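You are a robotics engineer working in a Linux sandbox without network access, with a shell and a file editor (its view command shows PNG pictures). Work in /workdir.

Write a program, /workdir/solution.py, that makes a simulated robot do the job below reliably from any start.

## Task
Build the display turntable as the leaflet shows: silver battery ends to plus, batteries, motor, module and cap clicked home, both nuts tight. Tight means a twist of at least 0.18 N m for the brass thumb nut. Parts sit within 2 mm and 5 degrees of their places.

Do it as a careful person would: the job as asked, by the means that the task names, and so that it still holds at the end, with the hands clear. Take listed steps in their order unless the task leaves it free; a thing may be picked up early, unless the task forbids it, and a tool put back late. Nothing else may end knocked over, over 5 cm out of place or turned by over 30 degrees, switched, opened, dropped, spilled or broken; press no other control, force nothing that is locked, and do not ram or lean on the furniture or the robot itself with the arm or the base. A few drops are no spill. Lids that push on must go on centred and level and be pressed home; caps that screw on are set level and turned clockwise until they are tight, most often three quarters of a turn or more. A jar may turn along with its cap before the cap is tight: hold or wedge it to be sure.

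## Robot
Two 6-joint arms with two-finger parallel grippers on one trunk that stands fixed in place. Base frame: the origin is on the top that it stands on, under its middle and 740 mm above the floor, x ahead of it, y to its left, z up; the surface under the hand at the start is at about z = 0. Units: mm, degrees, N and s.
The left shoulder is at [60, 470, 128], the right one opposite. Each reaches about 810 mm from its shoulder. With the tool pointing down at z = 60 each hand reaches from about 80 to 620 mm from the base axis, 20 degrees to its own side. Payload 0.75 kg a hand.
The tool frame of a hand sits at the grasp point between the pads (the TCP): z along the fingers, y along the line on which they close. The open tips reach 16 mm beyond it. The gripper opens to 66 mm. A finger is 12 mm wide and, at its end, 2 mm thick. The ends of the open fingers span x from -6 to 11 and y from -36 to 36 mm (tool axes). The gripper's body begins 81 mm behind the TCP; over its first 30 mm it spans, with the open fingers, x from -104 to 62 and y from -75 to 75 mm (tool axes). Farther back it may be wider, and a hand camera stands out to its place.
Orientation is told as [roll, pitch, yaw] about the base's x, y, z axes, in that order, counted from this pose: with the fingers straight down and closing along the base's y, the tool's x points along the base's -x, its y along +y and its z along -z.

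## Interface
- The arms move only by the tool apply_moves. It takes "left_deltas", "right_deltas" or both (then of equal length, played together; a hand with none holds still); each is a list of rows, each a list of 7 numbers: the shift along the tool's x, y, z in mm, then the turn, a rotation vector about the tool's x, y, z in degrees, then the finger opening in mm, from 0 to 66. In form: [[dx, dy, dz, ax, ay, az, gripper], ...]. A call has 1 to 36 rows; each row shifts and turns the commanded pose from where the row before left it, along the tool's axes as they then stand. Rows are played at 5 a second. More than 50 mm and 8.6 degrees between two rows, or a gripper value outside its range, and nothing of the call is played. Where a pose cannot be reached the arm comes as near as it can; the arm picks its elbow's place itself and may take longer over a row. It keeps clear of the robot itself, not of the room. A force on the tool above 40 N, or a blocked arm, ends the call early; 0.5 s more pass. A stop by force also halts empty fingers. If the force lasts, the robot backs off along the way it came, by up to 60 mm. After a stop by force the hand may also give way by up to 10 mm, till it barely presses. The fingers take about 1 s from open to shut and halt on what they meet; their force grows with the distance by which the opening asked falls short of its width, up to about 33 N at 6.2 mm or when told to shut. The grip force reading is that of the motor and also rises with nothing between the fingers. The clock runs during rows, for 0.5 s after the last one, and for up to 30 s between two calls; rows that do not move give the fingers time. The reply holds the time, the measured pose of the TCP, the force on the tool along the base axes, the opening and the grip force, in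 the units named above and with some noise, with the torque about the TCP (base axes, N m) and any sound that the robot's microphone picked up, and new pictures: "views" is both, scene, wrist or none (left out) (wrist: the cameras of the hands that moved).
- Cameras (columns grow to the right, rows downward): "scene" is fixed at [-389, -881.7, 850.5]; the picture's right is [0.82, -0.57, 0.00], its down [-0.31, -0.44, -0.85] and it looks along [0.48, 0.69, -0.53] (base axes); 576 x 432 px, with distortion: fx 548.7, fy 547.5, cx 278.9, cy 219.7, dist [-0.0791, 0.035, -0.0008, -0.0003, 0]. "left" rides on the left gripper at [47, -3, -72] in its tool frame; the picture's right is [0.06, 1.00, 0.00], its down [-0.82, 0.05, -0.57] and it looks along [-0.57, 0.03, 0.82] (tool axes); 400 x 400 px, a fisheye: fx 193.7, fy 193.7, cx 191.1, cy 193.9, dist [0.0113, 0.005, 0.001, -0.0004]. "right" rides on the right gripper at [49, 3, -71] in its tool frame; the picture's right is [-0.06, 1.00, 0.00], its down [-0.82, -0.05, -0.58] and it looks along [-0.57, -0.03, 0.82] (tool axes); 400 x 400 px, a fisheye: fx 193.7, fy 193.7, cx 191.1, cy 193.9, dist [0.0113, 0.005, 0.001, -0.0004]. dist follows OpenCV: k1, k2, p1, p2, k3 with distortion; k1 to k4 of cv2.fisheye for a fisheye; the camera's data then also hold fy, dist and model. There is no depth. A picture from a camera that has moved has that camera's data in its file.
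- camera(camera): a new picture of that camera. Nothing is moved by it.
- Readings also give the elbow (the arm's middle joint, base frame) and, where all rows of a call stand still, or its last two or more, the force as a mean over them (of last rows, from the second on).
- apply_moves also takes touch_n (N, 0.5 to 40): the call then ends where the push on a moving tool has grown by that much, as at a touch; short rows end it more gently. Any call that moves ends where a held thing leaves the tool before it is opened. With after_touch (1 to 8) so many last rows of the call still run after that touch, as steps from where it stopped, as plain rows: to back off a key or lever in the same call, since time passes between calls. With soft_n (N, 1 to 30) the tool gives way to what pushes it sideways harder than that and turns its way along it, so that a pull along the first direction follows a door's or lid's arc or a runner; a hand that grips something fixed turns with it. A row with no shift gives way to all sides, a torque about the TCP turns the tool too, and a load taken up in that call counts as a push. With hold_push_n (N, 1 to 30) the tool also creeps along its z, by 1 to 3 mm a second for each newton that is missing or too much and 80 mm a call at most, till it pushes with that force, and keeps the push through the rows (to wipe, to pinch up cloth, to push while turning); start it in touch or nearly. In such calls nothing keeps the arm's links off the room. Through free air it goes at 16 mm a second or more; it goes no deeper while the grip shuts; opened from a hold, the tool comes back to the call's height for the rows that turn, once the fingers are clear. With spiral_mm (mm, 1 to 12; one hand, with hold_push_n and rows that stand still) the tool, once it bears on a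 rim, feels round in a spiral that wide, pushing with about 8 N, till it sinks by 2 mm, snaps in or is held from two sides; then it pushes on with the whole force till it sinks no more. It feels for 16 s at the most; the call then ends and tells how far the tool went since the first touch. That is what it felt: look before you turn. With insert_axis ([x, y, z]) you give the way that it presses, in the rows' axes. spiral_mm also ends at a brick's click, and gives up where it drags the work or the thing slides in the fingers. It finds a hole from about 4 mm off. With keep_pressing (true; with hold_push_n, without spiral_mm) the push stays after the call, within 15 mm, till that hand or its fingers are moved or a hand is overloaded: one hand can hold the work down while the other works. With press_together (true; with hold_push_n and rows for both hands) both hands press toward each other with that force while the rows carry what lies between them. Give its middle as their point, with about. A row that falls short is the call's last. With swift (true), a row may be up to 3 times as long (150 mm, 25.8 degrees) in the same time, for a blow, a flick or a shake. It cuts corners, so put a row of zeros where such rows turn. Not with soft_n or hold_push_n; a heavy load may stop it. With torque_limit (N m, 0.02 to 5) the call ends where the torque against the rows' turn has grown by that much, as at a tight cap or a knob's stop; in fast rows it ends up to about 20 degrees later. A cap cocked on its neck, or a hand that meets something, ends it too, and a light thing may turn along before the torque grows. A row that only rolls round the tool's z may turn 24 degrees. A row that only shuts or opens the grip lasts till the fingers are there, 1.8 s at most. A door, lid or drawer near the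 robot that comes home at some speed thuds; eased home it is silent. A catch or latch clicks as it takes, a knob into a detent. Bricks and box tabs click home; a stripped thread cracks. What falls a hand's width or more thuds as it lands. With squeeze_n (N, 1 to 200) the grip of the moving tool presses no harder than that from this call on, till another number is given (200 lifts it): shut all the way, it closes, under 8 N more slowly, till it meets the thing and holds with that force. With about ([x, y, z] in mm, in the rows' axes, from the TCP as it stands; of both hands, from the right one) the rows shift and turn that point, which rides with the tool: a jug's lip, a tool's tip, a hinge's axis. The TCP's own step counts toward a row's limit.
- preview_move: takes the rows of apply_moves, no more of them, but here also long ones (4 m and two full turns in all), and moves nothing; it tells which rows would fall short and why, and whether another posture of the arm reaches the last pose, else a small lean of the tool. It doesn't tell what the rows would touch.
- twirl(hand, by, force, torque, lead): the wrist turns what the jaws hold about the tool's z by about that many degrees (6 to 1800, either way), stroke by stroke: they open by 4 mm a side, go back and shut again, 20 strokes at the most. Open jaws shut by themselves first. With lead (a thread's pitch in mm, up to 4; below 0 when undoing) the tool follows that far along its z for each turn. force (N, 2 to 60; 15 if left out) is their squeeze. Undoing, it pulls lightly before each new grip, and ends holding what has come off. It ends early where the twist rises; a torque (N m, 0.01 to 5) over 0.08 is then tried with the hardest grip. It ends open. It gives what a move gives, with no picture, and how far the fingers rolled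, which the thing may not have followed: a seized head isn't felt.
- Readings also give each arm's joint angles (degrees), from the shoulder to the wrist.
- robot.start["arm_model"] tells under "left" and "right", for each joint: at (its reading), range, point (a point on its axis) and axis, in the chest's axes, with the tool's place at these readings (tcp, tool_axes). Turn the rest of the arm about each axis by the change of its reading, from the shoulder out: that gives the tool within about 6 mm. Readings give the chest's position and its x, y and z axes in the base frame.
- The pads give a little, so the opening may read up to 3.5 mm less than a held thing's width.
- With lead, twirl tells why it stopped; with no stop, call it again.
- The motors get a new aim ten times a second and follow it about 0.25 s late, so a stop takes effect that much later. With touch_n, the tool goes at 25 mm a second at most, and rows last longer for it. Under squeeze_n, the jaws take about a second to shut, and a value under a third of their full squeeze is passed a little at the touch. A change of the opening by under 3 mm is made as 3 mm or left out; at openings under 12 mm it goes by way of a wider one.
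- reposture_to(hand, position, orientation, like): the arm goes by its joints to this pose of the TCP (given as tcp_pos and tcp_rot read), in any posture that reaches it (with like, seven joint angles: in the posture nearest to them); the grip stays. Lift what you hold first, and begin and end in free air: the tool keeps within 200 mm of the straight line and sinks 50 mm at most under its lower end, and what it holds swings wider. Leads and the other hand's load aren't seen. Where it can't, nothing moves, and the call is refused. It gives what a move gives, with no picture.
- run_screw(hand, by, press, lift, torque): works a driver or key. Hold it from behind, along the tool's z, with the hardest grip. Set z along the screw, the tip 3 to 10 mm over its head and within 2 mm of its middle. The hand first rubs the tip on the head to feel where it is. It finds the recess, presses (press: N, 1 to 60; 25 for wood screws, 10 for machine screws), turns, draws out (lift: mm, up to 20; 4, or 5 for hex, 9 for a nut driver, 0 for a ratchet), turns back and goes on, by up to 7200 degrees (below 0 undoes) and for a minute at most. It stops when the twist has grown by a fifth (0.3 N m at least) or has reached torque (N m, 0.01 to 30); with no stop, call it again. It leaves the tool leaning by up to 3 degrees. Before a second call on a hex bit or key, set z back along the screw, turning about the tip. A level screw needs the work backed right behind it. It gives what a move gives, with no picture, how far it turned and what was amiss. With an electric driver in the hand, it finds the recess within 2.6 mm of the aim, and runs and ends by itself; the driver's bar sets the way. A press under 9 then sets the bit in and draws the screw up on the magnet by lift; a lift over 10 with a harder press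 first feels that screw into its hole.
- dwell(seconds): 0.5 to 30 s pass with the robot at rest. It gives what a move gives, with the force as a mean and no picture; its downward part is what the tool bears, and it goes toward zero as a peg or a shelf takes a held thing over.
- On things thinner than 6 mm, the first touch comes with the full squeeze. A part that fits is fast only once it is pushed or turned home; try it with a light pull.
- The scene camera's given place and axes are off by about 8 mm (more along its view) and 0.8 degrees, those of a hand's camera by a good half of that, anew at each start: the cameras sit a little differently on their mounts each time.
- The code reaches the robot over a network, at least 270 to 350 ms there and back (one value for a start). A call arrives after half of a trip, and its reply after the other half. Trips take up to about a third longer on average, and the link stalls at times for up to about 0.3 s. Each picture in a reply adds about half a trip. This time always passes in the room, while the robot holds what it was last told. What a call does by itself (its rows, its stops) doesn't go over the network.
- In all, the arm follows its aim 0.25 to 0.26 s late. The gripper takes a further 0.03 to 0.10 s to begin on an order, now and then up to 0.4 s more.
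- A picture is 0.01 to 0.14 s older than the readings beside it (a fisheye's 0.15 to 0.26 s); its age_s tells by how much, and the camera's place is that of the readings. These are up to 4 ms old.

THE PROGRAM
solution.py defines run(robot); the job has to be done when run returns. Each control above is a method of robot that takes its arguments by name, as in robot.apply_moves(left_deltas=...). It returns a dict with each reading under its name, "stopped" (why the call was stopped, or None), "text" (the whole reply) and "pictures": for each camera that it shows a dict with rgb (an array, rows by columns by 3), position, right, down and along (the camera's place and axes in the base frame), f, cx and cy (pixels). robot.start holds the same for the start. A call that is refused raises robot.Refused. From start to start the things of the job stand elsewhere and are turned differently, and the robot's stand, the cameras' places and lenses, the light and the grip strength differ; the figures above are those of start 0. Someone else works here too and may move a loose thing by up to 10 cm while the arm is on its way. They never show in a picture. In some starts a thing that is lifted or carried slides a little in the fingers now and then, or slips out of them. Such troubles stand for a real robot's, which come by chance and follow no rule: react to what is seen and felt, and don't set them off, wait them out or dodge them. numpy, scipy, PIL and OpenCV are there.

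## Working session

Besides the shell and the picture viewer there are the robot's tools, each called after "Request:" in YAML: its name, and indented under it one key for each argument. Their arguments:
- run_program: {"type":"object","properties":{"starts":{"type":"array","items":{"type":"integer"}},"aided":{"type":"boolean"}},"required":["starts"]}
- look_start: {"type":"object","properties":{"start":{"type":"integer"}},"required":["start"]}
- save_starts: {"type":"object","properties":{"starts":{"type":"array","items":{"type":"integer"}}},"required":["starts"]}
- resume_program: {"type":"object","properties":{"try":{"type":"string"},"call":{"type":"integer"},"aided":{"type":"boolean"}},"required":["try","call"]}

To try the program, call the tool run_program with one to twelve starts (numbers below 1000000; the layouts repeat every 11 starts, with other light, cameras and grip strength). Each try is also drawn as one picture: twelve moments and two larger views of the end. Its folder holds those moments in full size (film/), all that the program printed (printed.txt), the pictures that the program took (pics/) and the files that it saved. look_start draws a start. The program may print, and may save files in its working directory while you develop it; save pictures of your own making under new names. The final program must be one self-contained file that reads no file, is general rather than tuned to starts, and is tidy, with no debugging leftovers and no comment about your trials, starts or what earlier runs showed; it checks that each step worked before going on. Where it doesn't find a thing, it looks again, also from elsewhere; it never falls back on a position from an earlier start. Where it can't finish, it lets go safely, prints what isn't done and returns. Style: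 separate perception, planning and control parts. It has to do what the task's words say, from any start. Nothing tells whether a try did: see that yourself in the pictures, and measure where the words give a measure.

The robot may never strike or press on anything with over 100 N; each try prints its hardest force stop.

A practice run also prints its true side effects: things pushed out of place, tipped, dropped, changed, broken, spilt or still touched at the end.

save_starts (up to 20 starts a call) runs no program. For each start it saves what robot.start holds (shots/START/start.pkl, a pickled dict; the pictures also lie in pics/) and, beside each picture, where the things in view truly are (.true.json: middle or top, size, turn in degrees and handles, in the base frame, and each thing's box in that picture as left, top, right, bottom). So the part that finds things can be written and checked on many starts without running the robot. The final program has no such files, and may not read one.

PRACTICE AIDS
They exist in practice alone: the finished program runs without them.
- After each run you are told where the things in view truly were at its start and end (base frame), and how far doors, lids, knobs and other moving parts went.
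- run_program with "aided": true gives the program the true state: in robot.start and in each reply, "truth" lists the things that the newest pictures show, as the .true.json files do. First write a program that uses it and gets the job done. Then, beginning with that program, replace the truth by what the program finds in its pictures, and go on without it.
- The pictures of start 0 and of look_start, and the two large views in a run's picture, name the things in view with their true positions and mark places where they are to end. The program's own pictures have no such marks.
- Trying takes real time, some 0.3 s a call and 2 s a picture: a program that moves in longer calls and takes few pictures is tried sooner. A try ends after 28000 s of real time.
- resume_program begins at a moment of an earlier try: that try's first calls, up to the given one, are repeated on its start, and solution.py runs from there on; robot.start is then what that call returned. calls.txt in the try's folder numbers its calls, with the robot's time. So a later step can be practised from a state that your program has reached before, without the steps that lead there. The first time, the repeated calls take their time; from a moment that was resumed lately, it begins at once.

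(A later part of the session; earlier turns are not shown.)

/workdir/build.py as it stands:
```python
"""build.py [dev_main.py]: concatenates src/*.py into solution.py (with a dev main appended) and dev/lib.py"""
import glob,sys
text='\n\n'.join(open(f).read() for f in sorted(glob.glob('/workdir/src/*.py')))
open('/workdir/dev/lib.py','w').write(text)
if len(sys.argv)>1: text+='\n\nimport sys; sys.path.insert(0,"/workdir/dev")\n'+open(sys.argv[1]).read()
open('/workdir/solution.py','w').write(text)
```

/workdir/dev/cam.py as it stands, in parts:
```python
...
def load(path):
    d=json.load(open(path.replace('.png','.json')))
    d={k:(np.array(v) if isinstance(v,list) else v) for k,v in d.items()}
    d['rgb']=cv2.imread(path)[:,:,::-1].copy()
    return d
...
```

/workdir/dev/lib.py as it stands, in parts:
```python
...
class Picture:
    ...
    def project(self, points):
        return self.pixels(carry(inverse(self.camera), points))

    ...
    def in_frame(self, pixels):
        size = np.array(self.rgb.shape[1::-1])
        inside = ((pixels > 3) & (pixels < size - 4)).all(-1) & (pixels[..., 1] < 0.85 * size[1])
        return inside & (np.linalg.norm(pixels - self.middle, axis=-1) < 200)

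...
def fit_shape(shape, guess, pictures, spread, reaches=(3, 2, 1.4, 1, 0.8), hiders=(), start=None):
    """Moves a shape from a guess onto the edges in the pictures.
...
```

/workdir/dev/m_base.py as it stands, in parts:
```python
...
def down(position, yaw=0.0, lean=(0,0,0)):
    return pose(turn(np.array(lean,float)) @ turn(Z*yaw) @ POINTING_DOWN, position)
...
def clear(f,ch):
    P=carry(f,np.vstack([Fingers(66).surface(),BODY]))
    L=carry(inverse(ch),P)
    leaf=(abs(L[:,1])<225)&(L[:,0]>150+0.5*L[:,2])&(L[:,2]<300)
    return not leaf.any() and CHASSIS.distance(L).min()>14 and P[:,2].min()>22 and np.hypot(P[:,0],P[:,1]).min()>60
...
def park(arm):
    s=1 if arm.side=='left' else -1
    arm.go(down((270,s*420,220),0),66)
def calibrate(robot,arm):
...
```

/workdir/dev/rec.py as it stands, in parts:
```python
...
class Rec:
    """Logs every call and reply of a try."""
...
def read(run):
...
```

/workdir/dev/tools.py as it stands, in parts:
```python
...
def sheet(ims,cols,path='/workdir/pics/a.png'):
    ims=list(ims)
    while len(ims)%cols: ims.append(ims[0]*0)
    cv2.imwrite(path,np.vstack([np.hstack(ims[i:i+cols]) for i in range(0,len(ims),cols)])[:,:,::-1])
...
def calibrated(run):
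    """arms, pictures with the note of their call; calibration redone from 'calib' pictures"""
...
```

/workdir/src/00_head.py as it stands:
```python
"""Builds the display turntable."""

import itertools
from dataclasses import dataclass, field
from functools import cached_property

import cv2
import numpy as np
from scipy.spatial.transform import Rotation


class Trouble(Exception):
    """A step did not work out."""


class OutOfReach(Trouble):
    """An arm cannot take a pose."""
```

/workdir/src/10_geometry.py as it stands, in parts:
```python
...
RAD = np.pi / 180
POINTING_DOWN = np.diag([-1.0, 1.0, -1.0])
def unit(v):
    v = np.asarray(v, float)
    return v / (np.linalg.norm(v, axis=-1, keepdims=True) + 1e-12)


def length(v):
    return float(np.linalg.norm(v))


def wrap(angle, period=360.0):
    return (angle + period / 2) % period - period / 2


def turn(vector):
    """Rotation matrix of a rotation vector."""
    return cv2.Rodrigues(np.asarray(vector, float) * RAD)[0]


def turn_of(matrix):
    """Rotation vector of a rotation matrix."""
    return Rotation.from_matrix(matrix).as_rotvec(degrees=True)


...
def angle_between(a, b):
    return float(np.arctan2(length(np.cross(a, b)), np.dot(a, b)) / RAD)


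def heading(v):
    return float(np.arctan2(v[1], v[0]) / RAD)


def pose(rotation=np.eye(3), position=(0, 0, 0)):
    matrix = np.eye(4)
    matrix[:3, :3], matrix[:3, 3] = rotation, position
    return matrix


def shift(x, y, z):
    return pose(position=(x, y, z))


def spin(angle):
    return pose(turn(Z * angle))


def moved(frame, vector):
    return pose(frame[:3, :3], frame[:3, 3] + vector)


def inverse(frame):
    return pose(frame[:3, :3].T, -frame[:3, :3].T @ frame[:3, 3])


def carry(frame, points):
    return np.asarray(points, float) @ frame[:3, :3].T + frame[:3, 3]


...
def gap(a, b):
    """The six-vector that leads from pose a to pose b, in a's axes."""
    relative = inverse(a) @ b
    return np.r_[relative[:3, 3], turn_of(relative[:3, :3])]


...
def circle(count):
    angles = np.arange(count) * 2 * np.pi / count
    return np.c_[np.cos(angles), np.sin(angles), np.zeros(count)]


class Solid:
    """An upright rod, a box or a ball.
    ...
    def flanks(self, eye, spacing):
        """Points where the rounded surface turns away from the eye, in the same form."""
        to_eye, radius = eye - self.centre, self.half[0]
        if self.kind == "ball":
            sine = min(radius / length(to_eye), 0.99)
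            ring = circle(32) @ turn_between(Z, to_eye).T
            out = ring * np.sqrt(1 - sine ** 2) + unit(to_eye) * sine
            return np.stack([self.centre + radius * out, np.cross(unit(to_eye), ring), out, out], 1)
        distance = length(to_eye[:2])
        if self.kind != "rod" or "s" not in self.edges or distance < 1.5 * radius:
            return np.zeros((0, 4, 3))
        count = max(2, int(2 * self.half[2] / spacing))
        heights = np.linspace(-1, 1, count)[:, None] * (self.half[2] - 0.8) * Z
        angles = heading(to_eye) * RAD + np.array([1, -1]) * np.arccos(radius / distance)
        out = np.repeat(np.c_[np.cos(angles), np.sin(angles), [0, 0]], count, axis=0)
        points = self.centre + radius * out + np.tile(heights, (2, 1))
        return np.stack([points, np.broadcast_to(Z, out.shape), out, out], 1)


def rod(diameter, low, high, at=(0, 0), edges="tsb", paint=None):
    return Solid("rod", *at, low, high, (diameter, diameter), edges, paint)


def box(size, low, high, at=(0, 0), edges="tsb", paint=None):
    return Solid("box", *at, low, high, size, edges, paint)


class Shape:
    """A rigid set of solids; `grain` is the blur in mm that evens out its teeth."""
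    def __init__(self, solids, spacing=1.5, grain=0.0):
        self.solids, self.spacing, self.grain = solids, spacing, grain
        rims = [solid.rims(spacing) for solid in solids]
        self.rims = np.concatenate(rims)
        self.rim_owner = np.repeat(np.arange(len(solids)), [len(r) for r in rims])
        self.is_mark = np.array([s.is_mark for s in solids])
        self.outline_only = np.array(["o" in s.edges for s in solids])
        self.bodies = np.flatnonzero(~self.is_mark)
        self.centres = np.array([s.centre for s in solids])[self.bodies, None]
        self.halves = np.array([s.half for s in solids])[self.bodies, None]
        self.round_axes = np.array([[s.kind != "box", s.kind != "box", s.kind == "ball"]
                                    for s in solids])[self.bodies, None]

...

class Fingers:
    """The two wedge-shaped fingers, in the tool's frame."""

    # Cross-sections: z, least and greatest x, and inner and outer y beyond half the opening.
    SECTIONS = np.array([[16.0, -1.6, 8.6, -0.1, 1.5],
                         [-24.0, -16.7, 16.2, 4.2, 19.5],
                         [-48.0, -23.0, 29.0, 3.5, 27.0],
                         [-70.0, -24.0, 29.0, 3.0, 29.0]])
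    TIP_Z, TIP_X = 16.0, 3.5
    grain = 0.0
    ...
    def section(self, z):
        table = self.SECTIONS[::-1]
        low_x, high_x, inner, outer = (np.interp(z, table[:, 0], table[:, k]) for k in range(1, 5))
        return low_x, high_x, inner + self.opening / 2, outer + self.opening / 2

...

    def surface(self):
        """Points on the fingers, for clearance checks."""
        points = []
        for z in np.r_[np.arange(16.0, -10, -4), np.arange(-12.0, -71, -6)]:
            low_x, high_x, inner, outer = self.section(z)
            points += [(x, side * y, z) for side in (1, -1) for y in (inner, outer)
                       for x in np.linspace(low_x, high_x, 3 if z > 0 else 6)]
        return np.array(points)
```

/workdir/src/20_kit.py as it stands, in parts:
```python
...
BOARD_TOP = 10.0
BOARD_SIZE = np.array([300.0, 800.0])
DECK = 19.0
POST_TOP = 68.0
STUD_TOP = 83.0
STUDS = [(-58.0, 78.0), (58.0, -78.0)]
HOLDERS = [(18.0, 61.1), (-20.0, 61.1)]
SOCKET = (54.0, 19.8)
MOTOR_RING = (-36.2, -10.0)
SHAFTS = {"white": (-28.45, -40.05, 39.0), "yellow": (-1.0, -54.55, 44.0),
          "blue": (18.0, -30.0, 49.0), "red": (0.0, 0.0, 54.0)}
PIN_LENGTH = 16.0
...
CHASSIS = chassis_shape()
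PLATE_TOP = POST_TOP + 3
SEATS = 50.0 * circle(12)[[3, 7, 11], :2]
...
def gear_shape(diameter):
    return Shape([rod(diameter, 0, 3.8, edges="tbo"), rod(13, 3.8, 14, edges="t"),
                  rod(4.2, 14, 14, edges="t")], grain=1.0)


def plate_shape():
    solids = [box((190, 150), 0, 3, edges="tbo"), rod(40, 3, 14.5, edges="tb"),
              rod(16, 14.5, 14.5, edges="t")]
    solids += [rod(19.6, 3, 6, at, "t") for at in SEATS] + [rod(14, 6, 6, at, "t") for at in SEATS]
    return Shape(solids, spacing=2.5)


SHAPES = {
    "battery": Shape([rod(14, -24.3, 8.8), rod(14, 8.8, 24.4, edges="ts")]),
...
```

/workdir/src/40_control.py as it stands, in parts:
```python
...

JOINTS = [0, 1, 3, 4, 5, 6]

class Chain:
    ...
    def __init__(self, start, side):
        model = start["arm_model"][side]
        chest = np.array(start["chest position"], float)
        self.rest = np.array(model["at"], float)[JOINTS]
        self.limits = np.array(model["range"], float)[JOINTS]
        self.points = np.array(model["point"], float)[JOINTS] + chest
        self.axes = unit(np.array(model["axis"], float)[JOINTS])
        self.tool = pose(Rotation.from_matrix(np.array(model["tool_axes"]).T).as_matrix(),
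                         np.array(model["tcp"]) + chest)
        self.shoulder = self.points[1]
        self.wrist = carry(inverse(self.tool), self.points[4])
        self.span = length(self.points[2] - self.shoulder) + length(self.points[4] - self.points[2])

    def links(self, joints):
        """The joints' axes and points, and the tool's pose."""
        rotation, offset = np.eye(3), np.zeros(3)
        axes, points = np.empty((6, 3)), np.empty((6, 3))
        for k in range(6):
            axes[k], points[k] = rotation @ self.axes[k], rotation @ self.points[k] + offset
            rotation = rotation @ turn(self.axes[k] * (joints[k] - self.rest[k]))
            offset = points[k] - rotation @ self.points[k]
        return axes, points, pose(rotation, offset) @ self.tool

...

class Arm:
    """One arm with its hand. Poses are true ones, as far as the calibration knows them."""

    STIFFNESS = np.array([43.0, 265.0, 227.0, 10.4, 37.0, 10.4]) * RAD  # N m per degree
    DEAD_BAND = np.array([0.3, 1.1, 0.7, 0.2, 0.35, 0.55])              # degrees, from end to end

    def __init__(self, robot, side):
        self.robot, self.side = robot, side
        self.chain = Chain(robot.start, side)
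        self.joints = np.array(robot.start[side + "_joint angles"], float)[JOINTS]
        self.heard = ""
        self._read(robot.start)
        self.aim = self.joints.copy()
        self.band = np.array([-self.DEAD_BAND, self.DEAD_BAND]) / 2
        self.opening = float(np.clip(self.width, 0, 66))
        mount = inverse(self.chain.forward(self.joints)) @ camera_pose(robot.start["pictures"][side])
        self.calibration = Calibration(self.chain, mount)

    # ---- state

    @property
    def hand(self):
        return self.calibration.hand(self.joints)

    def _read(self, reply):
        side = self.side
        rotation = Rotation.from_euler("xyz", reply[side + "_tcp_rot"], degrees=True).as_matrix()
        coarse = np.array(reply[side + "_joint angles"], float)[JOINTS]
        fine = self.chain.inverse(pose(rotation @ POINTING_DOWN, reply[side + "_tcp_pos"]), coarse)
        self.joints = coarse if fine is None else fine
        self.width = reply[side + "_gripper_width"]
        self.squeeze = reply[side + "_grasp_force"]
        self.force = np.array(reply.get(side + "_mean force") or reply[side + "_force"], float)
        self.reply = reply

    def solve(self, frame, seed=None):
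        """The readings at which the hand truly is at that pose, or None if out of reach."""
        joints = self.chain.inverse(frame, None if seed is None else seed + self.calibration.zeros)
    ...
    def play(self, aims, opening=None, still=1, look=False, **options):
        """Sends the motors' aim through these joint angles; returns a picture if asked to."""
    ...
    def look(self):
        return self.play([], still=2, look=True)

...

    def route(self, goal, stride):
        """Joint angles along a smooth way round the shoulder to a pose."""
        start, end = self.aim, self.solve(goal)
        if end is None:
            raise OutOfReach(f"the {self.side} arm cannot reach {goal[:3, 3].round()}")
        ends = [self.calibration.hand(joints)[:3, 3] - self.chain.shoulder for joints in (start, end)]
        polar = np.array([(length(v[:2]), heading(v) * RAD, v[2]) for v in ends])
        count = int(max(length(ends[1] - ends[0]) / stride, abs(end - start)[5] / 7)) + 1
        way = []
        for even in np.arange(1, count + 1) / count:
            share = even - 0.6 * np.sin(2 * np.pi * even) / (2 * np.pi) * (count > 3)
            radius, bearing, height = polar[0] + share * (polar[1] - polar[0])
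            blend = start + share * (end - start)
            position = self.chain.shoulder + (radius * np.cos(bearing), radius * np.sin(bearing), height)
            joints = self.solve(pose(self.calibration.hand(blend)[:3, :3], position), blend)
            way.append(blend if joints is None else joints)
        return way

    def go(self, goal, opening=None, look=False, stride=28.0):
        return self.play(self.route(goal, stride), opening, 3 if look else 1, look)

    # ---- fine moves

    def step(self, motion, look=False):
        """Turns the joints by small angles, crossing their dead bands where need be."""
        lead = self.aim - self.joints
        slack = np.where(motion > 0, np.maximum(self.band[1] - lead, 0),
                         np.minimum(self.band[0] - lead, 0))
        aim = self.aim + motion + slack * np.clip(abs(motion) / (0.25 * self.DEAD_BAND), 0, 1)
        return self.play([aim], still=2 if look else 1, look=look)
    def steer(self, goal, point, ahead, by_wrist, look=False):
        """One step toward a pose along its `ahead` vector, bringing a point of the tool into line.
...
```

```bash
cd /workdir; cat runs/017_start17/out.txt
```

```text
white fit 0.7635041754083376 [-0.3   0.59 -0.11  0.03  0.12  0.  ]
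   h 15 [-0.14 -0.12 15.64] [ 0.17 -0.36 -0.08] [0.7 1.2 2.4]
   h 9 [ 0.42 -0.73  8.88] [ 0.02  0.32 -0.06] [0.6 0.  3.8]
   h 4 [0.41 0.41 4.76] [ 0.37  0.2  -0.25] [-1.1  0.2  2.7]
   h 0 [-0.36  0.4  -0.22] [0.33 0.4  0.26] [0.4 1.9 2.7]
 fit2 0.6634239775838574 [-0.26  0.13 -0.52  0.03  0.37 -0.  ]
 closed 11.6 30.2 [-0.3   1.59  3.58]
 closed 11.6 29.7 [-0.51  1.54  4.5 ]
 before [ 2.61 -0.36 21.47] [   0.92    0.47 -112.57] held [ 1.8  -0.1  21.11] [   1.03    0.4  -112.57] 0.5103133266456321
 inhand [ 2.12  0.09 20.74] [   0.99    0.76 -112.56] 0.48 11.6
 inhand [ 3.18  0.22 19.4 ] [   1.49    0.61 -112.57] 0.66 11.6
chassis [-0.46  0.06  0.19  0.03  0.04 -0.05] 0.6475238918574648
offset (0, 0)
     [  0.24  -0.23 -17.46] [ 0.5 -0.5  2.2]
     [  0.47  -0.37 -15.86] [-0.7 -2.1  1.7]
     [  0.47  -0.23 -15.26] [-0.6 -0.5  2.7]
     [ -0.1   -0.1  -12.46] [0.  0.6 2.5]
     [ -0.44  -0.02 -10.26] [-0.1  1.2  2.3]
     [-0.48  0.06 -9.06] [-0.7  1.3  3.1]
   end [-0.42  0.16 -6.36] [-0.31 -0.13  2.74] 
 inhand [ 2.86  0.23 19.82] [   1.67    0.73 -112.56] 0.67 11.6
offset (1, 0)
     [  1.04   0.19 -18.84] [-0.5  1.7  1.4]
     [  0.36   0.15 -16.54] [0.1 0.3 2.2]
     [  0.4   -0.12 -15.04] [-0.7 -0.4  1.8]
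     [ -0.01   0.23 -12.64] [-0.8  1.3  2.9]
     [ -0.16  -0.25 -10.94] [0.5 0.5 2.7]
     [-0.24 -0.19 -8.74] [0.  1.8 3.2]
   end [ 0.    0.03 -6.84] [0.11 1.4  2.95] 
 inhand [ 2.83  0.25 19.88] [   1.67    0.33 -112.57] 0.65 11.6
offset (-1, 0)
     [ -0.83  -0.26 -16.76] [-0.6  0.1  1.6]
     [ -1.    -0.15 -15.55] [0.7 1.4 2.1]
     [ -1.08  -0.1  -15.15] [ 0.1 -0.4  4.6]
     [ -0.9    0.02 -14.86] [0.4 0.4 7.6]
     [ -0.79   0.06 -14.55] [-0.8  0.4 13.5]
     [-0.51  0.07 -7.06] [-0.2  0.8  3.1]
   end [-0.45  0.16 -5.46] [0.41 0.11 2.73] 
 inhand [ 2.85  0.32 19.92] [   1.28    0.35 -112.57] 0.67 11.6
offset (0, 1)
     [  0.38   1.41 -18.34] [ 0.1 -0.4  2.5]
     [ -0.02   1.17 -16.04] [1.  1.  2.6]
     [ -0.41   1.15 -15.54] [1.6 1.5 4.5]
     [ -0.05   0.34 -13.84] [1.5 1.8 2.2]
     [ -0.12   0.49 -11.44] [ 1.9 -0.1  1.9]
     [-0.19  0.41 -8.84] [1.2 0.3 2.8]
   end [-0.01  0.31 -7.34] [1.38 0.8  2.57] 
 inhand [ 2.87  0.28 19.86] [   1.45    0.46 -112.57] 0.67 11.6
offset (0, -1)
     [  0.86  -1.02 -17.14] [-0.6 -0.6  2.9]
     [  0.22  -1.6  -16.23] [0.  0.2 3. ]
     [ -0.18  -1.   -15.42] [-0.2  2.2  4.2]
     [ -0.46  -0.59 -15.12] [-0.4  0.8  6.8]
     [ -0.59  -0.4  -14.82] [-1.9  0.4  8.1]
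     [-0.34 -0.12 -8.02] [0.8 1.2 3.2]
   end [-0.33 -0.12 -5.72] [-0.08  1.28  2.99] 
 inhand [ 2.85  0.25 19.91] [   1.29    0.21 -112.57] 0.67 11.6
offset (2, 0)
     [  2.18  -0.08 -18.36] [1.9 0.7 2.5]
     [  2.24  -0.12 -16.26] [0.7 0.1 2.5]
     [  2.15  -0.11 -16.06] [ 1.1 -0.4  8. ]
     [  0.29   0.2  -13.94] [1.1 1.6 3. ]
     [  0.16   0.16 -12.34] [1.9 2.3 2.3]
     [-0.05  0.18 -9.84] [0.6 1.7 3.8]
   end [ 0.13  0.09 -7.24] [1.84 1.63 2.94] 
 inhand [ 2.83  0.23 19.85] [   1.46    0.57 -112.57] 0.65 11.6
offset (-2, 0)
     [ -2.83  -0.35 -17.42] [-0.3 -1.5  1.5]
     [ -3.71  -0.34 -16.51] [0.3 0.3 5.1]
     [ -3.79  -0.29 -16.41] [0.8 0.2 8.3]
     [ -3.87  -0.28 -16.31] [ 1.2  1.4 11. ]
     [ -4.16  -0.26 -16.3 ] [ 0.6  0.7 13.2]
     [ -5.2    0.07 -15.79] [ 1.2  0.3 13.3]
   end [ -5.73  -0.25 -15.59] [ 0.76  0.85 14.15] 
 inhand [ 3.95  0.24 19.01] [  -2.93    2.4  -112.5 ] 0.66 11.6
offset (0, 2)
     [ -0.77   2.24 -18.74] [-0.2  0.9  1.6]
     [ -0.81   2.38 -17.64] [ 1.  -0.1  2.5]
     [ -1.02   2.27 -16.04] [1.2 0.  6.2]
     [ -1.25   2.28 -15.94] [0.3 0.  9.1]
     [ -1.54   2.3  -15.83] [ 1.6  0.4 12.1]
     [ -1.82   2.27 -15.83] [ 0.7  0.2 13.4]
   end [ -3.     2.44 -15.72] [-0.12 -0.39 14.1 ] 
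 inhand [ 3.92  0.22 19.1 ] [  -2.71    2.76 -112.5 ] 0.64 11.6
offset (0, -2)
     [  0.13  -1.13 -18.43] [-1.1  1.   1.9]
     [ -0.32  -1.24 -18.13] [0.1 0.4 2.7]
     [ -0.12  -1.11 -15.63] [0.2 2.5 2.7]
     [ -1.03  -0.75 -14.62] [-2.8 -0.4  4.1]
     [ -1.22  -0.39 -14.21] [-1.1  0.8  6.2]
     [ -1.07  -0.07 -10.22] [-0.1  0.6  3.4]
   end [-0.66 -0.05 -8.22] [-1.29 -0.13  3.07] 
 inhand [ 3.94  0.29 19.11] [  -2.88    2.38 -112.51] 0.64 11.6
offset (3, 0)
     [  2.83  -0.27 -17.37] [-0.4 -0.2  3.2]
     [  2.58  -0.35 -16.46] [0.5 1.  3.9]
     [  2.5   -0.3  -16.26] [2.3 2.2 9.8]
     [  2.29  -0.33 -16.16] [ 1.5  1.6 12. ]
     [  2.03  -0.31 -16.15] [-1.1 -1.9 11.4]
     [  1.67  -0.47 -16.15] [ 0.  -0.3 15.2]
   end [-0.43  0.04 -8.93] [1.62 3.7  3.47] 
 inhand [ 3.87  0.23 19.19] [  -2.93    2.51 -112.5 ] 0.65 11.6
offset (0, 3)
     [ -0.18   2.98 -17.46] [0.5 0.3 3.2]
     [  0.29   3.31 -15.76] [1.4 1.1 4.2]
     [  0.11   3.41 -15.76] [1.6 0.3 7.2]
     [ -0.15   3.44 -15.66] [ 0.8 -0.8 10.3]
     [ -0.15   3.31 -15.86] [ 0.1 -1.8 11. ]
     [ -0.58   3.42 -15.75] [ 0.4 -1.8 14.7]
   end [ -1.8    3.37 -15.64] [ 0.03 -1.39 16.3 ] 
 inhand [ 3.9   0.2  19.13] [  -3.13    2.65 -112.5 ] 0.64 11.6
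```

```bash
cd /workdir
python3 - <<'E'
import re
p='/workdir/src/10_geometry.py'; s=open(p).read()
s=s.replace('''def moved(frame, vector):''','''def pitch(angle):
    return pose(turn(Y * angle))


def moved(frame, vector):''')
s=s.replace('''class Fingers:
''','''class LaidShape:
    """A shape laid on its side: its z points along x, at that height over the ground."""

    def __init__(self, shape, height):
        self.shape, self.grain = shape, shape.grain
        self.frame = shift(0, 0, height) @ pitch(90)
        self.back = inverse(self.frame)
        self.skin = carry(self.frame, shape.skin)

    def contour(self, eye):
        points, tangents, outward, owner = self.shape.contour(carry(self.back, eye))
        axes = self.frame[:3, :3].T
        return carry(self.frame, points), tangents @ axes, outward @ axes, owner

    def hides(self, eye, points, margin):
        return self.shape.hides(carry(self.back, eye), carry(self.back, points), margin)

    def distance(self, points):
        return self.shape.distance(carry(self.back, points))


class Fingers:
''')
s=s.replace('''def rod(diameter''','''    def skin(self):
        """A few points that span the solid."""
        count = int(np.clip(self.half[0] * 0.8, 8, 32))
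        if self.kind == "box":
            ring = circle(8 * (count // 8))
            ring /= abs(ring).max(1, keepdims=True)
        else:
            ring = circle(count)
        return np.vstack([self.centre + self.half * (ring + up) for up in (Z, -Z)])


def rod(diameter''').replace('''out, out], 1)


    def skin''','''out, out], 1)

    def skin''')
s=s.replace('''                                    for s in solids])[self.bodies, None]
''','''                                    for s in solids])[self.bodies, None]
        self.skin = np.vstack([solids[k].skin() for k in self.bodies])
''')
a=s.index('    def surface(self):')
s=s[:a]+'''    def surface(self):
        """Points on the fingers, for clearance checks."""
        points = []
        for z in np.r_[np.arange(16.0, -10, -4), np.arange(-14.0, -71, -7)]:
            low_x, high_x, inner, outer = self.section(z)
            xs, ys = (np.linspace(a, b, int((b - a) / 7) + 2)
                      for a, b in ((min(low_x, -5), high_x), (inner, outer)))
            points += [(x, side * y, z) for side in (1, -1) for x in xs for y in ys
                       if x in xs[[0, -1]] or y in ys[[0, -1]]]
        return np.array(points)
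'''
open(p,'w').write(s)
p='/workdir/src/20_kit.py'; s=open(p).read()
a=s.index('SHAPES = {')
s=s[:a]+'''@dataclass(frozen=True, eq=False)
class Kind:
    """A kind of part. Its frame stands at the middle of its underside."""
    name: str
    shape: Shape
    width: float      # between the jaws
    tips: float       # height of the fingertips when it is gripped
    guide: float      # height over its seat at which it meets what it goes on
    clicks: bool = False
    is_round: bool = True


BATTERY = Kind("battery", LaidShape(Shape([rod(14, -24.3, 8.8), rod(14, 8.8, 24.4, edges="ts")]), 7),
               14, 3.6, 8, clicks=True, is_round=False)
MODULE = Kind("module", Shape([box((31.7, 17.7), 0, 14.6), rod(9.9, 14.6, 17.5, (8, 0), "t")]),
              18, 4.5, 7, clicks=True, is_round=False)
MOTOR = Kind("motor", Shape([rod(24.6, 0, 18), rod(14.2, 18, 25, edges="t")]), 25, 8, 7, clicks=True)
WHITE = Kind("white gear", gear_shape(47.8), 13, 5.5, PIN_LENGTH)
YELLOW = Kind("yellow gear", gear_shape(47.5), 13, 5.5, PIN_LENGTH)
BLUE = Kind("blue gear", gear_shape(49.35), 13, 5.5, PIN_LENGTH)
RED = Kind("red gear", Shape([rod(56.6, 0, 3.6, edges="tbo"), rod(13.6, 3.6, 31, edges="ts"),
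                              box((8.8, 8.8), 31, 48.7, edges="ts"), rod(4.2, 48.7, 58, edges="ts")],
                             grain=0.5), 14, 15, PIN_LENGTH)
PLATE = Kind("top plate", plate_shape(), 40, 4.5, STUD_TOP - POST_TOP)
NUT = Kind("nut", Shape([rod(25.5, 4.2, 13), rod(6.6, 13, 13, edges="t"), rod(14, 0, 4.2, edges="")]),
           26, 4.0, STUD_TOP - PLATE_TOP)
BALL = Kind("ball", Shape([Solid("ball", 0, 0, 1.75, 12.25, (10.5, 10.5), "", None)]), 14, 3.8, 4)
PLATTER = Kind("platter", Shape([rod(139.7, 0, 5, edges="tbo"), rod(131.8, 5, 5, edges="t"),
                                 rod(119.6, 5, 5, edges="t"), rod(34.3, 5, 16.5, edges="t"),
                                 box((10.1, 10.1), 16.5, 16.5, edges="t")], spacing=2.0), 34, 6.5, 18)
CAP = Kind("cap", Shape([rod(21, 0, 13.5)]), 22, 4.0, 10, clicks=True)

PLATE_SEAT = shift(0, 0, POST_TOP) @ spin(-90)
LEAFLET = [
    *((BATTERY, shift(x, y, 22.6) @ spin(-90)) for x, y in HOLDERS),
    (MODULE, shift(*SOCKET, DECK) @ spin(-90)),
    (MOTOR, shift(*MOTOR_RING, DECK)),
    *((kind, shift(*at)) for kind, at in zip((WHITE, YELLOW, BLUE, RED), SHAFTS.values())),
    (PLATE, PLATE_SEAT),
    *((NUT, shift(x, y, PLATE_TOP)) for x, y in STUDS),
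    *((BALL, PLATE_SEAT @ shift(x, y, 3)) for x, y in SEATS),
    (PLATTER, shift(0, 0, PLATE_TOP + 14)),
    (CAP, shift(0, 0, PLATE_TOP + 30.5)),
]
'''
open(p,'w').write(s)
E
cat > dev/t22.py <<'E'
from tools import *
arms,P=calibrated('010_start17')
ims=[]
for p in P:
    if p.tag in('survey','calib') and p.side=='right':
        ch=arms[p.side].calibration.chassis
        pts=np.array([(167+0.5*z,y,z) for y in(-210,210) for z in range(0,266,15)]+[(167,y,0) for y in range(-210,211,15)],float)
        uv=p.project(carry(ch,pts))
        if p.in_frame(uv).sum()>25:
            im=cv2.resize(p.rgb,None,fx=1.5,fy=1.5,interpolation=cv2.INTER_CUBIC)
            for a in uv: cv2.circle(im,tuple((a*1.5).astype(int)),1,(255,0,0),-1)
            ims.append(im)
print(len(ims)); sheet(ims[:4],2)
E
python3 build.py; cd dev; python3 t22.py
```

```text
12
```

View /workdir/pics/a.png

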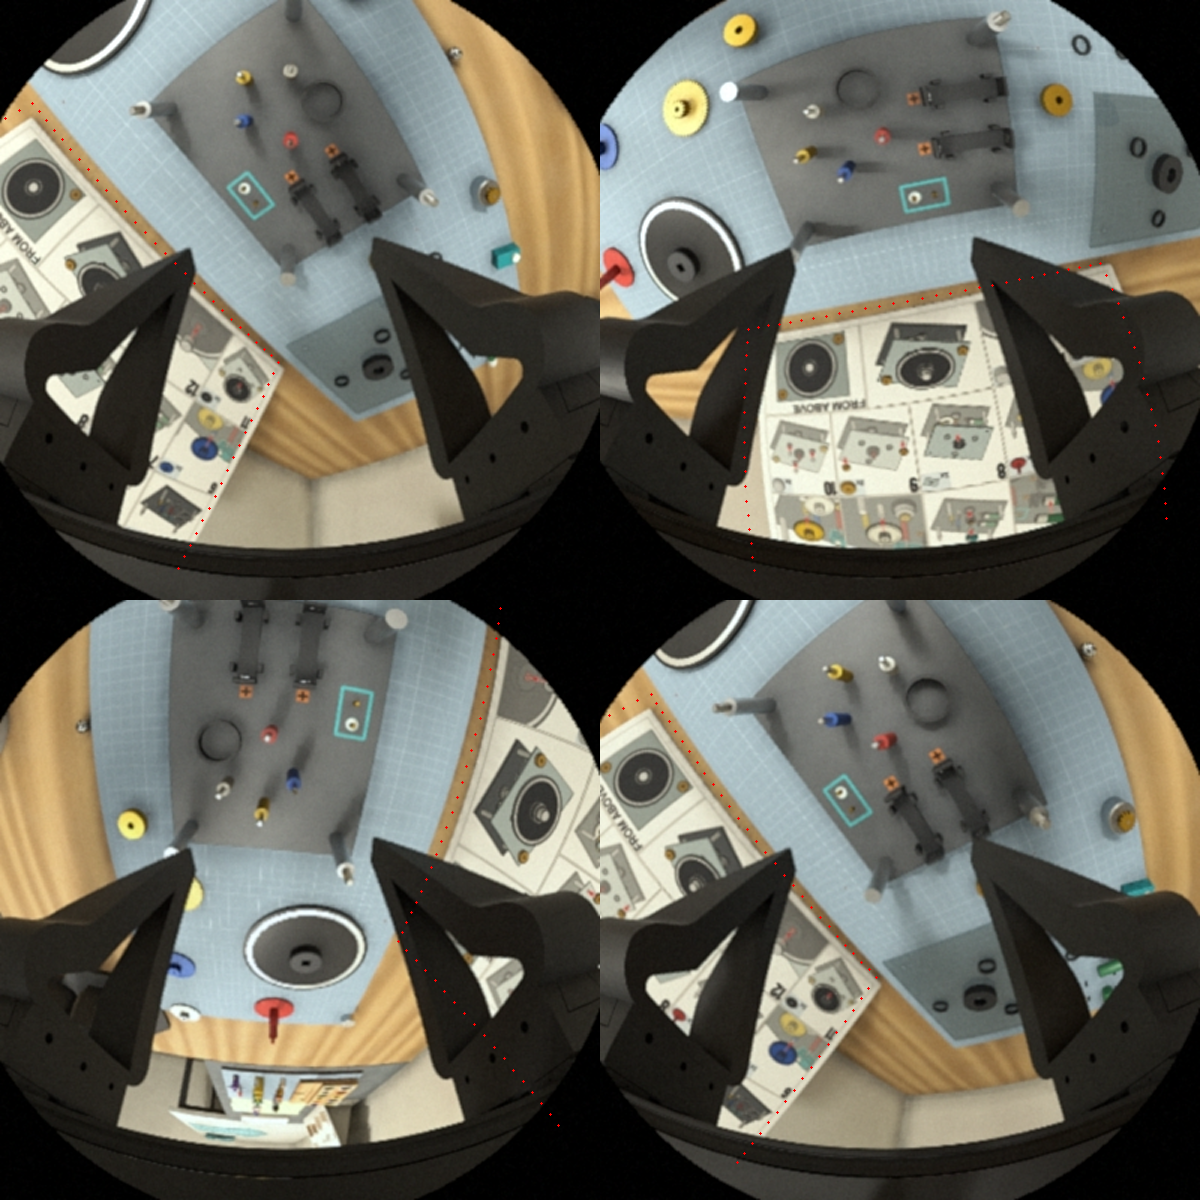

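```bash
cd /workdir; python3 - <<'E'
p='/workdir/src/20_kit.py'; s=open(p).read()
s=s.replace('''    clicks: bool = False
    is_round: bool = True
''','''    clicks: bool = False
    symmetry: int = 24    # in so many turns it fits its seat
    grip_turns: int = 24  # in so many turns it can be gripped
''')
s=s.replace("clicks=True, is_round=False)","clicks=True, symmetry=1, grip_turns=2)")
s=s.replace("STUD_TOP - POST_TOP)","STUD_TOP - POST_TOP, symmetry=1)").replace("34, 6.5, 18)","34, 6.5, 18,\n               symmetry=4)")
open(p,'w').write(s)

p='/workdir/src/40_control.py'; s=open(p).read()
a=s.index('JOINTS = '); b=s.index('class Arm:')
chain=s[a:b].rstrip()+'\n'
chain=chain.replace('''        self.shoulder = self.points[1]
''','''        self.base = np.eye(4)
''').replace('''    def links(self''','''    @property
    def shoulder(self):
        return self.points[1]

    def relocate(self, change):
        """Corrects where the arm stands."""
        self.base, self.tool = change @ self.base, change @ self.tool
        self.points, self.axes = carry(change, self.points), self.axes @ change[:3, :3].T

    def links(self''')
g=open('/workdir/src/10_geometry.py').read()
open('/workdir/src/15_chain.py','w').write(chain)
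s=s[:a]+s[b:]
s=s.replace('''        fine = self.chain.inverse(pose(rotation @ POINTING_DOWN, reply[side + "_tcp_pos"]), coarse)
''','''        tool = self.chain.base @ pose(rotation @ POINTING_DOWN, reply[side + "_tcp_pos"])
        fine = self.chain.inverse(tool, coarse)
''')
open('/workdir/src/50_control.py','w').write(s)
import os; os.remove(p)
E
cat > src/40_planning.py <<'E'
# =====================================================================================
# Planning
# =====================================================================================

PAD = np.array([1.5, 0.0, 12.0])  # the point of the tool that takes a part's middle
LEANS = (0, 7, -7, 14, -14, 21, -21, 28, -28, 36, -36, 45, -45, 55, -55)
HAND_BODY = np.array([(x, y, -78.0) for x in np.linspace(-104, 66, 11) for y in np.linspace(-75, 75, 9)]
                     + [(x, y, z) for x in (-104, 80) for y in (-75, 0, 75) for z in (-115, -170)]
                     + [(x, y, -62.0) for x in (35, 50, 65) for y in (-18, 0, 18)])
MAT = Shape([box(BOARD_SIZE, 0, BOARD_TOP, edges="tbo")], spacing=6)
LEAFLET_STAND = Shape([box((100, 440), -60, 330, (50, 0))]), shift(170, 0, 0) @ pitch(31)
MAST = Shape([rod(90, 0, 600)])


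@dataclass(eq=False)
class Part:
    kind: Kind
    pose: np.ndarray

    @property
    def position(self):
        return self.pose[:3, 3]


class Workplace:
    """Where everything is, as last seen."""

    def __init__(self, chassis):
        self.chassis = self.mat = chassis
        self.loose, self.built = [], []

    def move_chassis(self, chassis):
        for part in self.built:
            part.pose = chassis @ inverse(self.chassis) @ part.pose
        self.chassis = chassis

    def beyond_mat(self, points):
        """How far outside the mat's edge points lie."""
        return (abs(carry(inverse(self.mat), points)[..., :2]) - BOARD_SIZE / 2).max(-1)

    def floor(self, points):
        return BOARD_TOP * (self.beyond_mat(points) < 0)

    def things(self, but=None):
        return [(CHASSIS, self.chassis)] + [(part.kind.shape, part.pose)
                                            for part in self.loose + self.built if part is not but]

    def distance(self, points, but=None):
        """How far each point is from the nearest thing, up to 40 mm."""
        distance = np.minimum(points[:, 2], 40.0)
        stand, place = LEAFLET_STAND
        for shape, frame in self.things(but) + [(MAT, self.mat), (stand, self.mat @ place),
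                                                (MAST, np.eye(4))]:
            local = carry(inverse(frame), points)
            near = ((local > shape.skin.min(0) - 40) & (local < shape.skin.max(0) + 40)).all(1)
            if near.any():
                distance[near] = np.minimum(distance[near], shape.distance(local[near]))
        return distance


@lru_cache
def hand_points(opening):
    """Points on the hand, and the room that each needs."""
    points = np.vstack([Fingers(opening).surface(), HAND_BODY])
    return points, np.clip(1.0 + 0.07 * (Fingers.TIP_Z - points[:, 2]), 1.0, 8.0)


def hand_clearance(workplace, hand, opening, but=None):
    points, room = hand_points(round(opening))
    return float((workplace.distance(carry(hand, points), but) - room).min())


def grip_of(kind, yaw, lean):
    """The hand's pose in a part's frame."""
    height = kind.tips + 7 * abs(np.sin(lean * RAD)) + (Fingers.TIP_Z - PAD[2]) * np.cos(lean * RAD)
    return spin(yaw) @ shift(0, 0, height) @ pitch(lean) @ pose(POINTING_DOWN) @ shift(*-PAD)


def strain(arm, hand):
    """A quick measure of how awkward a pose is for an arm."""
    stretch = arm.chain.stretch(moved(hand, 20 * Z))
    if stretch > 0.988:
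        return np.inf
    outward = heading(hand[:3, 3] - arm.chain.shoulder)
    roll = wrap(heading(np.cross(hand[:3, 1], Z)) - outward)
    return ((max(stretch - 0.92, 0) / 0.04) ** 2 + (angle_between(hand[:3, 2], -Z) / 16) ** 2
            + (roll / 150) ** 2 + (max(abs(roll) - 140, 0) / 15) ** 2)


def crowding(workplace, arm, hand, opening, but=None):
    """A measure of how near the hand comes to other things; infinite if it cannot be there."""
    raised = moved(hand, 15 * Z)
    clearance = hand_clearance(workplace, hand, opening, but)
    if clearance < 0 or arm.solve(hand) is None:
        return np.inf
    above = hand_clearance(workplace, raised, opening, but)
    return 3 * max(1 - clearance / 2, 0) ** 2 + 6 * max(1 - above / 10, 0) ** 2


def easiest(workplace, arm, hands, opening, but=None):
    """The best of these poses of the hand and its cost, or None."""
    best = np.inf, None
    for cost, hand in sorted(((strain(arm, hand), hand) for hand in hands), key=lambda item: item[0]):
        if cost >= best[0]:
            break
        cost += crowding(workplace, arm, hand, opening, but)
        if cost < best[0]:
            best = cost, hand
    return best


@dataclass
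class Carry:
    """A way to take a part somewhere."""
    cost: float = np.inf
    arm: object = None
    grip: np.ndarray = None
    target: np.ndarray = None


def plan_carry(workplace, arm, part, target, symmetry, leans):
    """The grip with which an arm best takes a part to a target pose or a symmetric one."""
    kind, best = part.kind, Carry()
    yaws = np.arange(kind.grip_turns) * 360 / kind.grip_turns
    turns = [target @ spin(k * 360 / symmetry) for k in range(symmetry)]
    options = []
    for lean in leans:
        for first in yaws[yaws < 360 / symmetry]:
            grips = [grip_of(kind, yaw, lean) for yaw in yaws[(yaws - first) % (360 / symmetry) == 0]]
            ends = [part.pose @ grip for grip in grips], [turned @ grips[0] for turned in turns]
            least = sum(min(strain(arm, hand) for hand in hands) for hands in ends)
            options.append((least + (lean / 20) ** 2, lean, ends))
    for least, lean, (takes, puts) in sorted(options, key=lambda option: option[0]):
        if least >= best.cost:
            break
        taking, hand = easiest(workplace, arm, takes, kind.width + 9, part)
        if taking < best.cost:
            cost = taking + easiest(workplace, arm, puts, kind.width + 6, part)[0] + (lean / 20) ** 2
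            if cost < best.cost:
                best = Carry(cost, arm, inverse(part.pose) @ hand, target)
    return best


def within_reach(arm, hand):
    """That pose, or else the nearest one toward the arm's shoulder that is easily reached."""
    inward = unit((arm.chain.shoulder - hand[:3, 3]) * (1, 1, 0))
    while arm.chain.stretch(hand) > 0.985:
        hand = moved(hand, 4 * inward)
    return hand


def plan_travel(workplace, arm, goal, opening, load=None, held=None):
    """Joint angles along the lowest way to a pose that keeps the hand and its load clear."""
    def clearance(hand):
        room = hand_clearance(workplace, hand, opening, load)
        if load:
            room = min(room, workplace.distance(carry(hand @ held, load.kind.shape.skin), load).min())
        return room

    start = arm.hand
    needed = min(clearance(start), clearance(goal)) - 1
    best = -np.inf, None
    low, high = sorted((start[2, 3], goal[2, 3]))
    for height in [low, *(high + np.arange(0, 180, 20))]:
        stops = [within_reach(arm, moved(end, (height - end[2, 3]) * Z))
                 for end in (start, goal) if height > end[2, 3] + 3] + [goal]
        try:
            way = arm.route(stops)
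        except OutOfReach:
            continue
        margin = np.inf
        for joints in way:
            hand = arm.calibration.hand(joints)
            aside = min(length((hand - end)[:2, 3]) + length(gap(hand, end)[3:]) for end in (start, goal))
            margin = min(margin, clearance(hand) - min(needed + 0.5 * aside, 22))
        if margin >= 0:
            return way
        best = max(best, (margin, way), key=lambda item: item[0])
    if best[0] < -12:
        raise OutOfReach(f"the {arm.side} arm finds no clear way to {goal[:3, 3].round()}")
    return best[1]
E
sed -i 's/from functools import cached_property/from functools import cached_property, lru_cache/' src/00_head.py
python3 - <<'E'
p='/workdir/src/50_control.py'; s=open(p).read()
a=s.index('    def route(self'); b=s.index('    # ---- fine moves')
s=s[:a]+'''    def route(self, stops, stride=28.0):
        """Joint angles along a smooth way round the shoulder, through these poses."""
        way = [self.joints]
        for stop in stops:
            start, end = way[-1], self.solve(stop)
            if end is None:
                raise OutOfReach(f"the {self.side} arm cannot reach {stop[:3, 3].round()}")
            ends = [self.calibration.hand(q)[:3, 3] - self.chain.shoulder for q in (start, end)]
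            polar = np.array([(length(v[:2]), heading(v) * RAD, v[2]) for v in ends])
            count = int(max(length(ends[1] - ends[0]) / stride, abs(end - start)[3:].max() / 6.5)) + 1
            for even in np.arange(1, count + 1) / count:
                share = even - 0.6 * np.sin(2 * np.pi * even) / (2 * np.pi) * (count > 3)
                radius, bearing, height = polar[0] + share * (polar[1] - polar[0])
                blend = start + share * (end - start)
                position = self.chain.shoulder + (radius * np.cos(bearing), radius * np.sin(bearing), height)
                joints = self.solve(pose(self.calibration.hand(blend)[:3, :3], position), blend)
                way.append(blend if joints is None else joints)
        return way[1:]

    def follow(self, way, opening=None, look=False):
        return self.play([joints + self.SAG for joints in way], opening, 3 if look else 1, look)

    def go(self, goal, opening=None, look=False, stride=28.0):
        return self.follow(self.route([goal], stride), opening, look)

'''+s[b:]
s=s.replace('''# degrees, from end to end
''','''# degrees, from end to end
    SAG = np.array([0.0, -0.25, -0.2, 0.0, 0.0, 0.0])                   # degrees
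''')
s+='''
    def approach(self, goal, point, axis, distances):
        """Comes toward a pose against an axis, by way of these distances from it."""
        for k, distance in enumerate(distances):
            left = (carry(self.hand, point) - carry(goal, point)) @ axis
            self.steer(goal, point, -axis * max(left - distance, 0.3), by_wrist=k >= 2)

    def lower(self, goal, point, limit, enough=0.0, stride=2.0):
        """Lets a point of the tool sink toward its place, pushing only if something is in the way.

        The joints are aimed so that the push is straight down and the hand gives way sideways.
        Returns the height that is left.
        """
        slack, push, stalled = self.aim - self.joints, 0.0, 0
        height = (carry(self.hand, point) - carry(goal, point))[2]
        while height > enough and stalled < 2:
            jacobian = self.chain.jacobian(self.joints + self.calibration.zeros, point)[0]
            motion = np.linalg.solve(jacobian, np.r_[-stride * Z, 0, 0, 0])
            strain = jacobian[2] * -push / (1000 * RAD * self.STIFFNESS)
            self.play([self.joints + slack + motion + strain])
            before, height = height, (carry(self.hand, point) - carry(goal, point))[2]
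            log('     lower', push, carry(self.hand, point) - carry(goal, point), turn_of(self.hand[:3,:3]@goal[:3,:3].T), self.force, self.heard)
            if before - height > 0.7 * stride:
                push = stalled = 0
            elif before - height < 0.35 * stride:
                stalled += push >= limit
                push = min(push + max(2.5, limit / 5), limit)
        return height
'''
open(p,'w').write(s)
E
cat > src/05_log.py <<'E'
_LOG = []


def log(*words):
    np.set_printoptions(precision=2, suppress=True, linewidth=200)
    if not _LOG:
        _LOG.append(open("out.txt", "w"))
    print(*(f"{w:.2f}" if isinstance(w, float) else w for w in words), file=_LOG[0], flush=True)
E
cat > dev/m_x.py <<'E'
exec(open('/workdir/dev/m_base.py').read())
say=log
WORDS={'battery':BATTERY,'module':MODULE,'motor':MOTOR,'white':WHITE,'yellow':YELLOW,'blue':BLUE,'red d':RED,'top plate':PLATE,'nut':NUT,'ball':BALL,'platter':PLATTER,'cap':CAP}
TRUE={0:(313,110),1:(363,110),7:(363,110),8:(363,110),9:(363,110),2:(363,10),5:(363,10),3:(313,-40),6:(313,-40),10:(313,-40),4:(313,60)}
def setup(robot,layout=17):
    arms={s:Arm(robot,s) for s in('left','right')}
    for a in arms.values(): a.joints0=a.joints.copy()
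    park(arms['left']); calibrate(robot,arms['right']); park(arms['right']); calibrate(robot,arms['left'])
    L,R=arms['left'],arms['right']
    R.chain.relocate(L.calibration.chassis@inverse(R.calibration.chassis))
    w=Workplace(L.calibration.chassis)
    F=w.chassis@inverse(shift(*TRUE[layout%11],0))
    for t in json.load(open(f'/workdir/shots/{layout}/pics/000_scene.true.json'))['things']:
        for k,v in WORDS.items():
            if k in t['name']: w.loose.append(Part(v,F@shift(t['centre'][0],t['centre'][1],t['foot_top_z'][0])@spin(t['yaw'])))
    return arms,w
def travel(w,arm,goal,opening,look=False,load=None,held=None):
    return arm.follow(plan_travel(w,arm,goal,arm.width if load else opening,load,held),opening,look)
def pick(w,arm,part,grip):
    kind=part.kind; shape=kind.shape; guess=part.pose
    spread=(4,4,.4,.01 if kind is BATTERY else .3,.3,8 if kind.symmetry<24 else .01)
    p1=travel(w,arm,within_reach(arm,moved(part.pose@grip,Z*45)),min(66,kind.width+30),True)
    f=fit_shape(shape,guess,[p1],spread,(4,3,2,1.4,1,.8)); say(kind.name,'fit',f.score,gap(guess,f.pose))
    g=f.pose@grip
    arm.go(moved(g,Z*22),min(66,kind.width+9))
    arm.approach(g,PAD,Z,(15,9,4,0)); say('  at',carry(arm.hand,PAD)-carry(g,PAD))
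    p2=arm.look()
    f=fit_shape(shape,f.pose,[p1,p2],spread,(2,1.4,1,.8)); say(' fit2',f.score,gap(guess,f.pose))
    before=inverse(arm.hand)@f.pose
    arm.play([],0,still=2)
    p3=arm.look(); say(' closed',arm.width,arm.squeeze,arm.force)
    f3=fit_shape(shape,f.pose,[p3],(1.5,1.5,.3,spread[3],.5,min(spread[5],2)),(3,2,1.4,1,.8)); held=inverse(arm.hand)@f3.pose
    say(' before',before[:3,3],'held',held[:3,3],gap(inverse(grip),held),f3.score)
    arm.go(moved(arm.hand,Z*35),stride=10)
    return held
def inhand(arm,kind,held,p):
    f=fit_shape(kind.shape,p.hand@held,[p],(1,1,.7,.01 if kind is BATTERY else 1.5,1.5,2 if kind.symmetry<24 else .01),(3,2,1.4,1,.8)); h=inverse(p.hand)@f.pose
    say(' inhand',gap(held,h),f.score,arm.width)
    return h
def refit(w,p,hiders):
    f=fit_shape(CHASSIS,w.chassis,[p],(2,2,.3,.1,.1,1),hiders=hiders+[(q.kind.shape,q.pose) for q in w.built]); say(' chassis',gap(w.chassis,f.pose),f.score,f.points)
    return f
def fetch(arms,w,kind,seat,side=None):
    target=w.chassis@seat
    plans=[(plan_carry(w,a,p,target,kind.symmetry,LEANS[:9]),p) for p in w.loose if p.kind is kind for s,a in arms.items() if side in(None,s)]
    plan,part=min(plans,key=lambda x:x[0].cost); arm=plan.arm
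    say('PLAN',kind.name,plan.cost,arm and arm.side,arm and angle_between(plan.grip[:3,2],-Z))
    if arm is None: return None
    for a in arms.values():
        if a is not arm and abs(a.hand[1,3])<400: a.go(moved(a.hand,Z*0)); travel(w,a,down((270,420*(1 if a.side=='left' else -1),220),0),66)
    held=pick(w,arm,part,plan.grip)
    cost,goal=easiest(w,arm,[target@spin(k*360/kind.symmetry)@inverse(held) for k in range(kind.symmetry)],kind.width+6,part)
    say(' put cost',cost,arm.chain.stretch(goal))
    p=travel(w,arm,within_reach(arm,moved(goal,Z*(kind.guide+(35 if kind in(PLATE,PLATTER) else 25)))),0,True,part,held)
    inhand(arm,kind,held,p); refit(w,p,[(kind.shape,p.hand@held)])
    return arm,part,held,goal
def finish(w,arm,part,held,goal):
    kind=part.kind
    arm.play([arm.joints+arm.SAG],kind.width+6,still=3)
    p=arm.go(within_reach(arm,moved(arm.hand,Z*40)),look=True,stride=10)
    seat=goal@held
    f=fit_shape(kind.shape,seat,[p],(1,1,2,.01 if kind is BATTERY else 2,2,2),hiders=[]); say(' seated',gap(seat,f.pose),f.score)
    w.loose.remove(part); part.pose=seat; w.built.append(part)
E
cat > dev/m_e2.py <<'E'
exec(open('/workdir/dev/m_x.py').read())
def run(robot):
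    robot=Rec(robot); arms,w=setup(robot)
    for kind,seat in LEAFLET[:9]:
        r=fetch(arms,w,kind,seat)
        if r is None: continue
        arm,part,held,goal=r; point=held[:3,3]; g=kind.guide
        if kind is PLATE: arm.approach(goal,point,Z,(48,45,42,36,30))
        else: arm.go(moved(goal,Z*(g+18)))
        arm.approach(goal,point,Z,(g+12,g+8,g+5,g+3,g+1.5)); say('  at',carry(arm.hand,point)-carry(goal,point))
        arm.heard=''
        h=arm.lower(goal,point,28 if kind.clicks else 6,-2)
        say(arm.reply['text'] if kind is BATTERY else '')
        inhand(arm,kind,held,arm.look())
        finish(w,arm,part,held,goal)
E
python3 build.py dev/m_e2.py; cd dev; cat > t23.py <<'E'
from tools import *
exec(open('m_x.py').read())
arms,P=calibrated('010_start17')
w=Workplace(arms['left'].calibration.chassis);F=w.chassis@inverse(shift(*TRUE[6],0))
for t in json.load(open(f'/workdir/shots/17/pics/000_scene.true.json'))['things']:
    for k,v in WORDS.items():
        if k in t['name']: w.loose.append(Part(v,F@shift(t['centre'][0],t['centre'][1],t['foot_top_z'][0])@spin(t['yaw'])))
for kind,seat in LEAFLET:
    t0=time.time()
    plans=[(plan_carry(w,a,p,w.chassis@seat,kind.symmetry,LEANS[:9]),p) for p in w.loose if p.kind is kind for s,a in arms.items()]
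    plan,part=min(plans,key=lambda x:x[0].cost);t1=time.time()
    if plan.arm: way=plan_travel(w,plan.arm,moved(part.pose@plan.grip,Z*45),40)
    print(kind.name,[round(p.cost,1) for p,_ in plans],plan.arm and (plan.arm.side,round(angle_between(plan.grip[:3,2],-Z))),round(t1-t0,2),round(time.time()-t1,2),len(way))
    w.loose.remove(part);part.pose=w.chassis@seat;w.built.append(part)
E
python3 t23.py
```

```text
battery [1.5, inf, 1.5, inf] ('left', 7) 0.1 0.1 21
battery [3.5, inf] ('left', 14) 0.08 0.08 20
module [1.9, inf] ('left', 7) 0.03 0.09 22
motor [1.2, 1.7] ('left', 7) 0.29 0.06 13
white gear [inf, 0.3] ('right', 0) 0.16 0.02 10
yellow gear [15.8, 0.3] ('right', 0) 0.19 0.03 12
blue gear [inf, 0.3] ('right', 0) 0.14 0.03 12
red gear [inf, 0.0] ('right', 0) 0.06 0.08 15
top plate [1.2, inf] ('left', 7) 0.07 0.03 9
nut [0.0, inf, 3.4, 0.6] ('left', 0) 0.31 0.05 13
nut [10.3, 0.1] ('right', 0) 0.09 0.13 16
ball [3.5, inf, 3.5, inf, 4.3, 2.2] ('right', 7) 0.56 0.15 19
ball [1.9, inf, 1.9, inf] ('left', 7) 0.67 0.01 3
ball [3.8, inf] ('left', 14) 0.07 0.01 4
platter [inf, 0.0] ('right', 0) 0.06 0.03 13
cap [inf, 0.0] ('right', 0) 0.06 0.02 11
```

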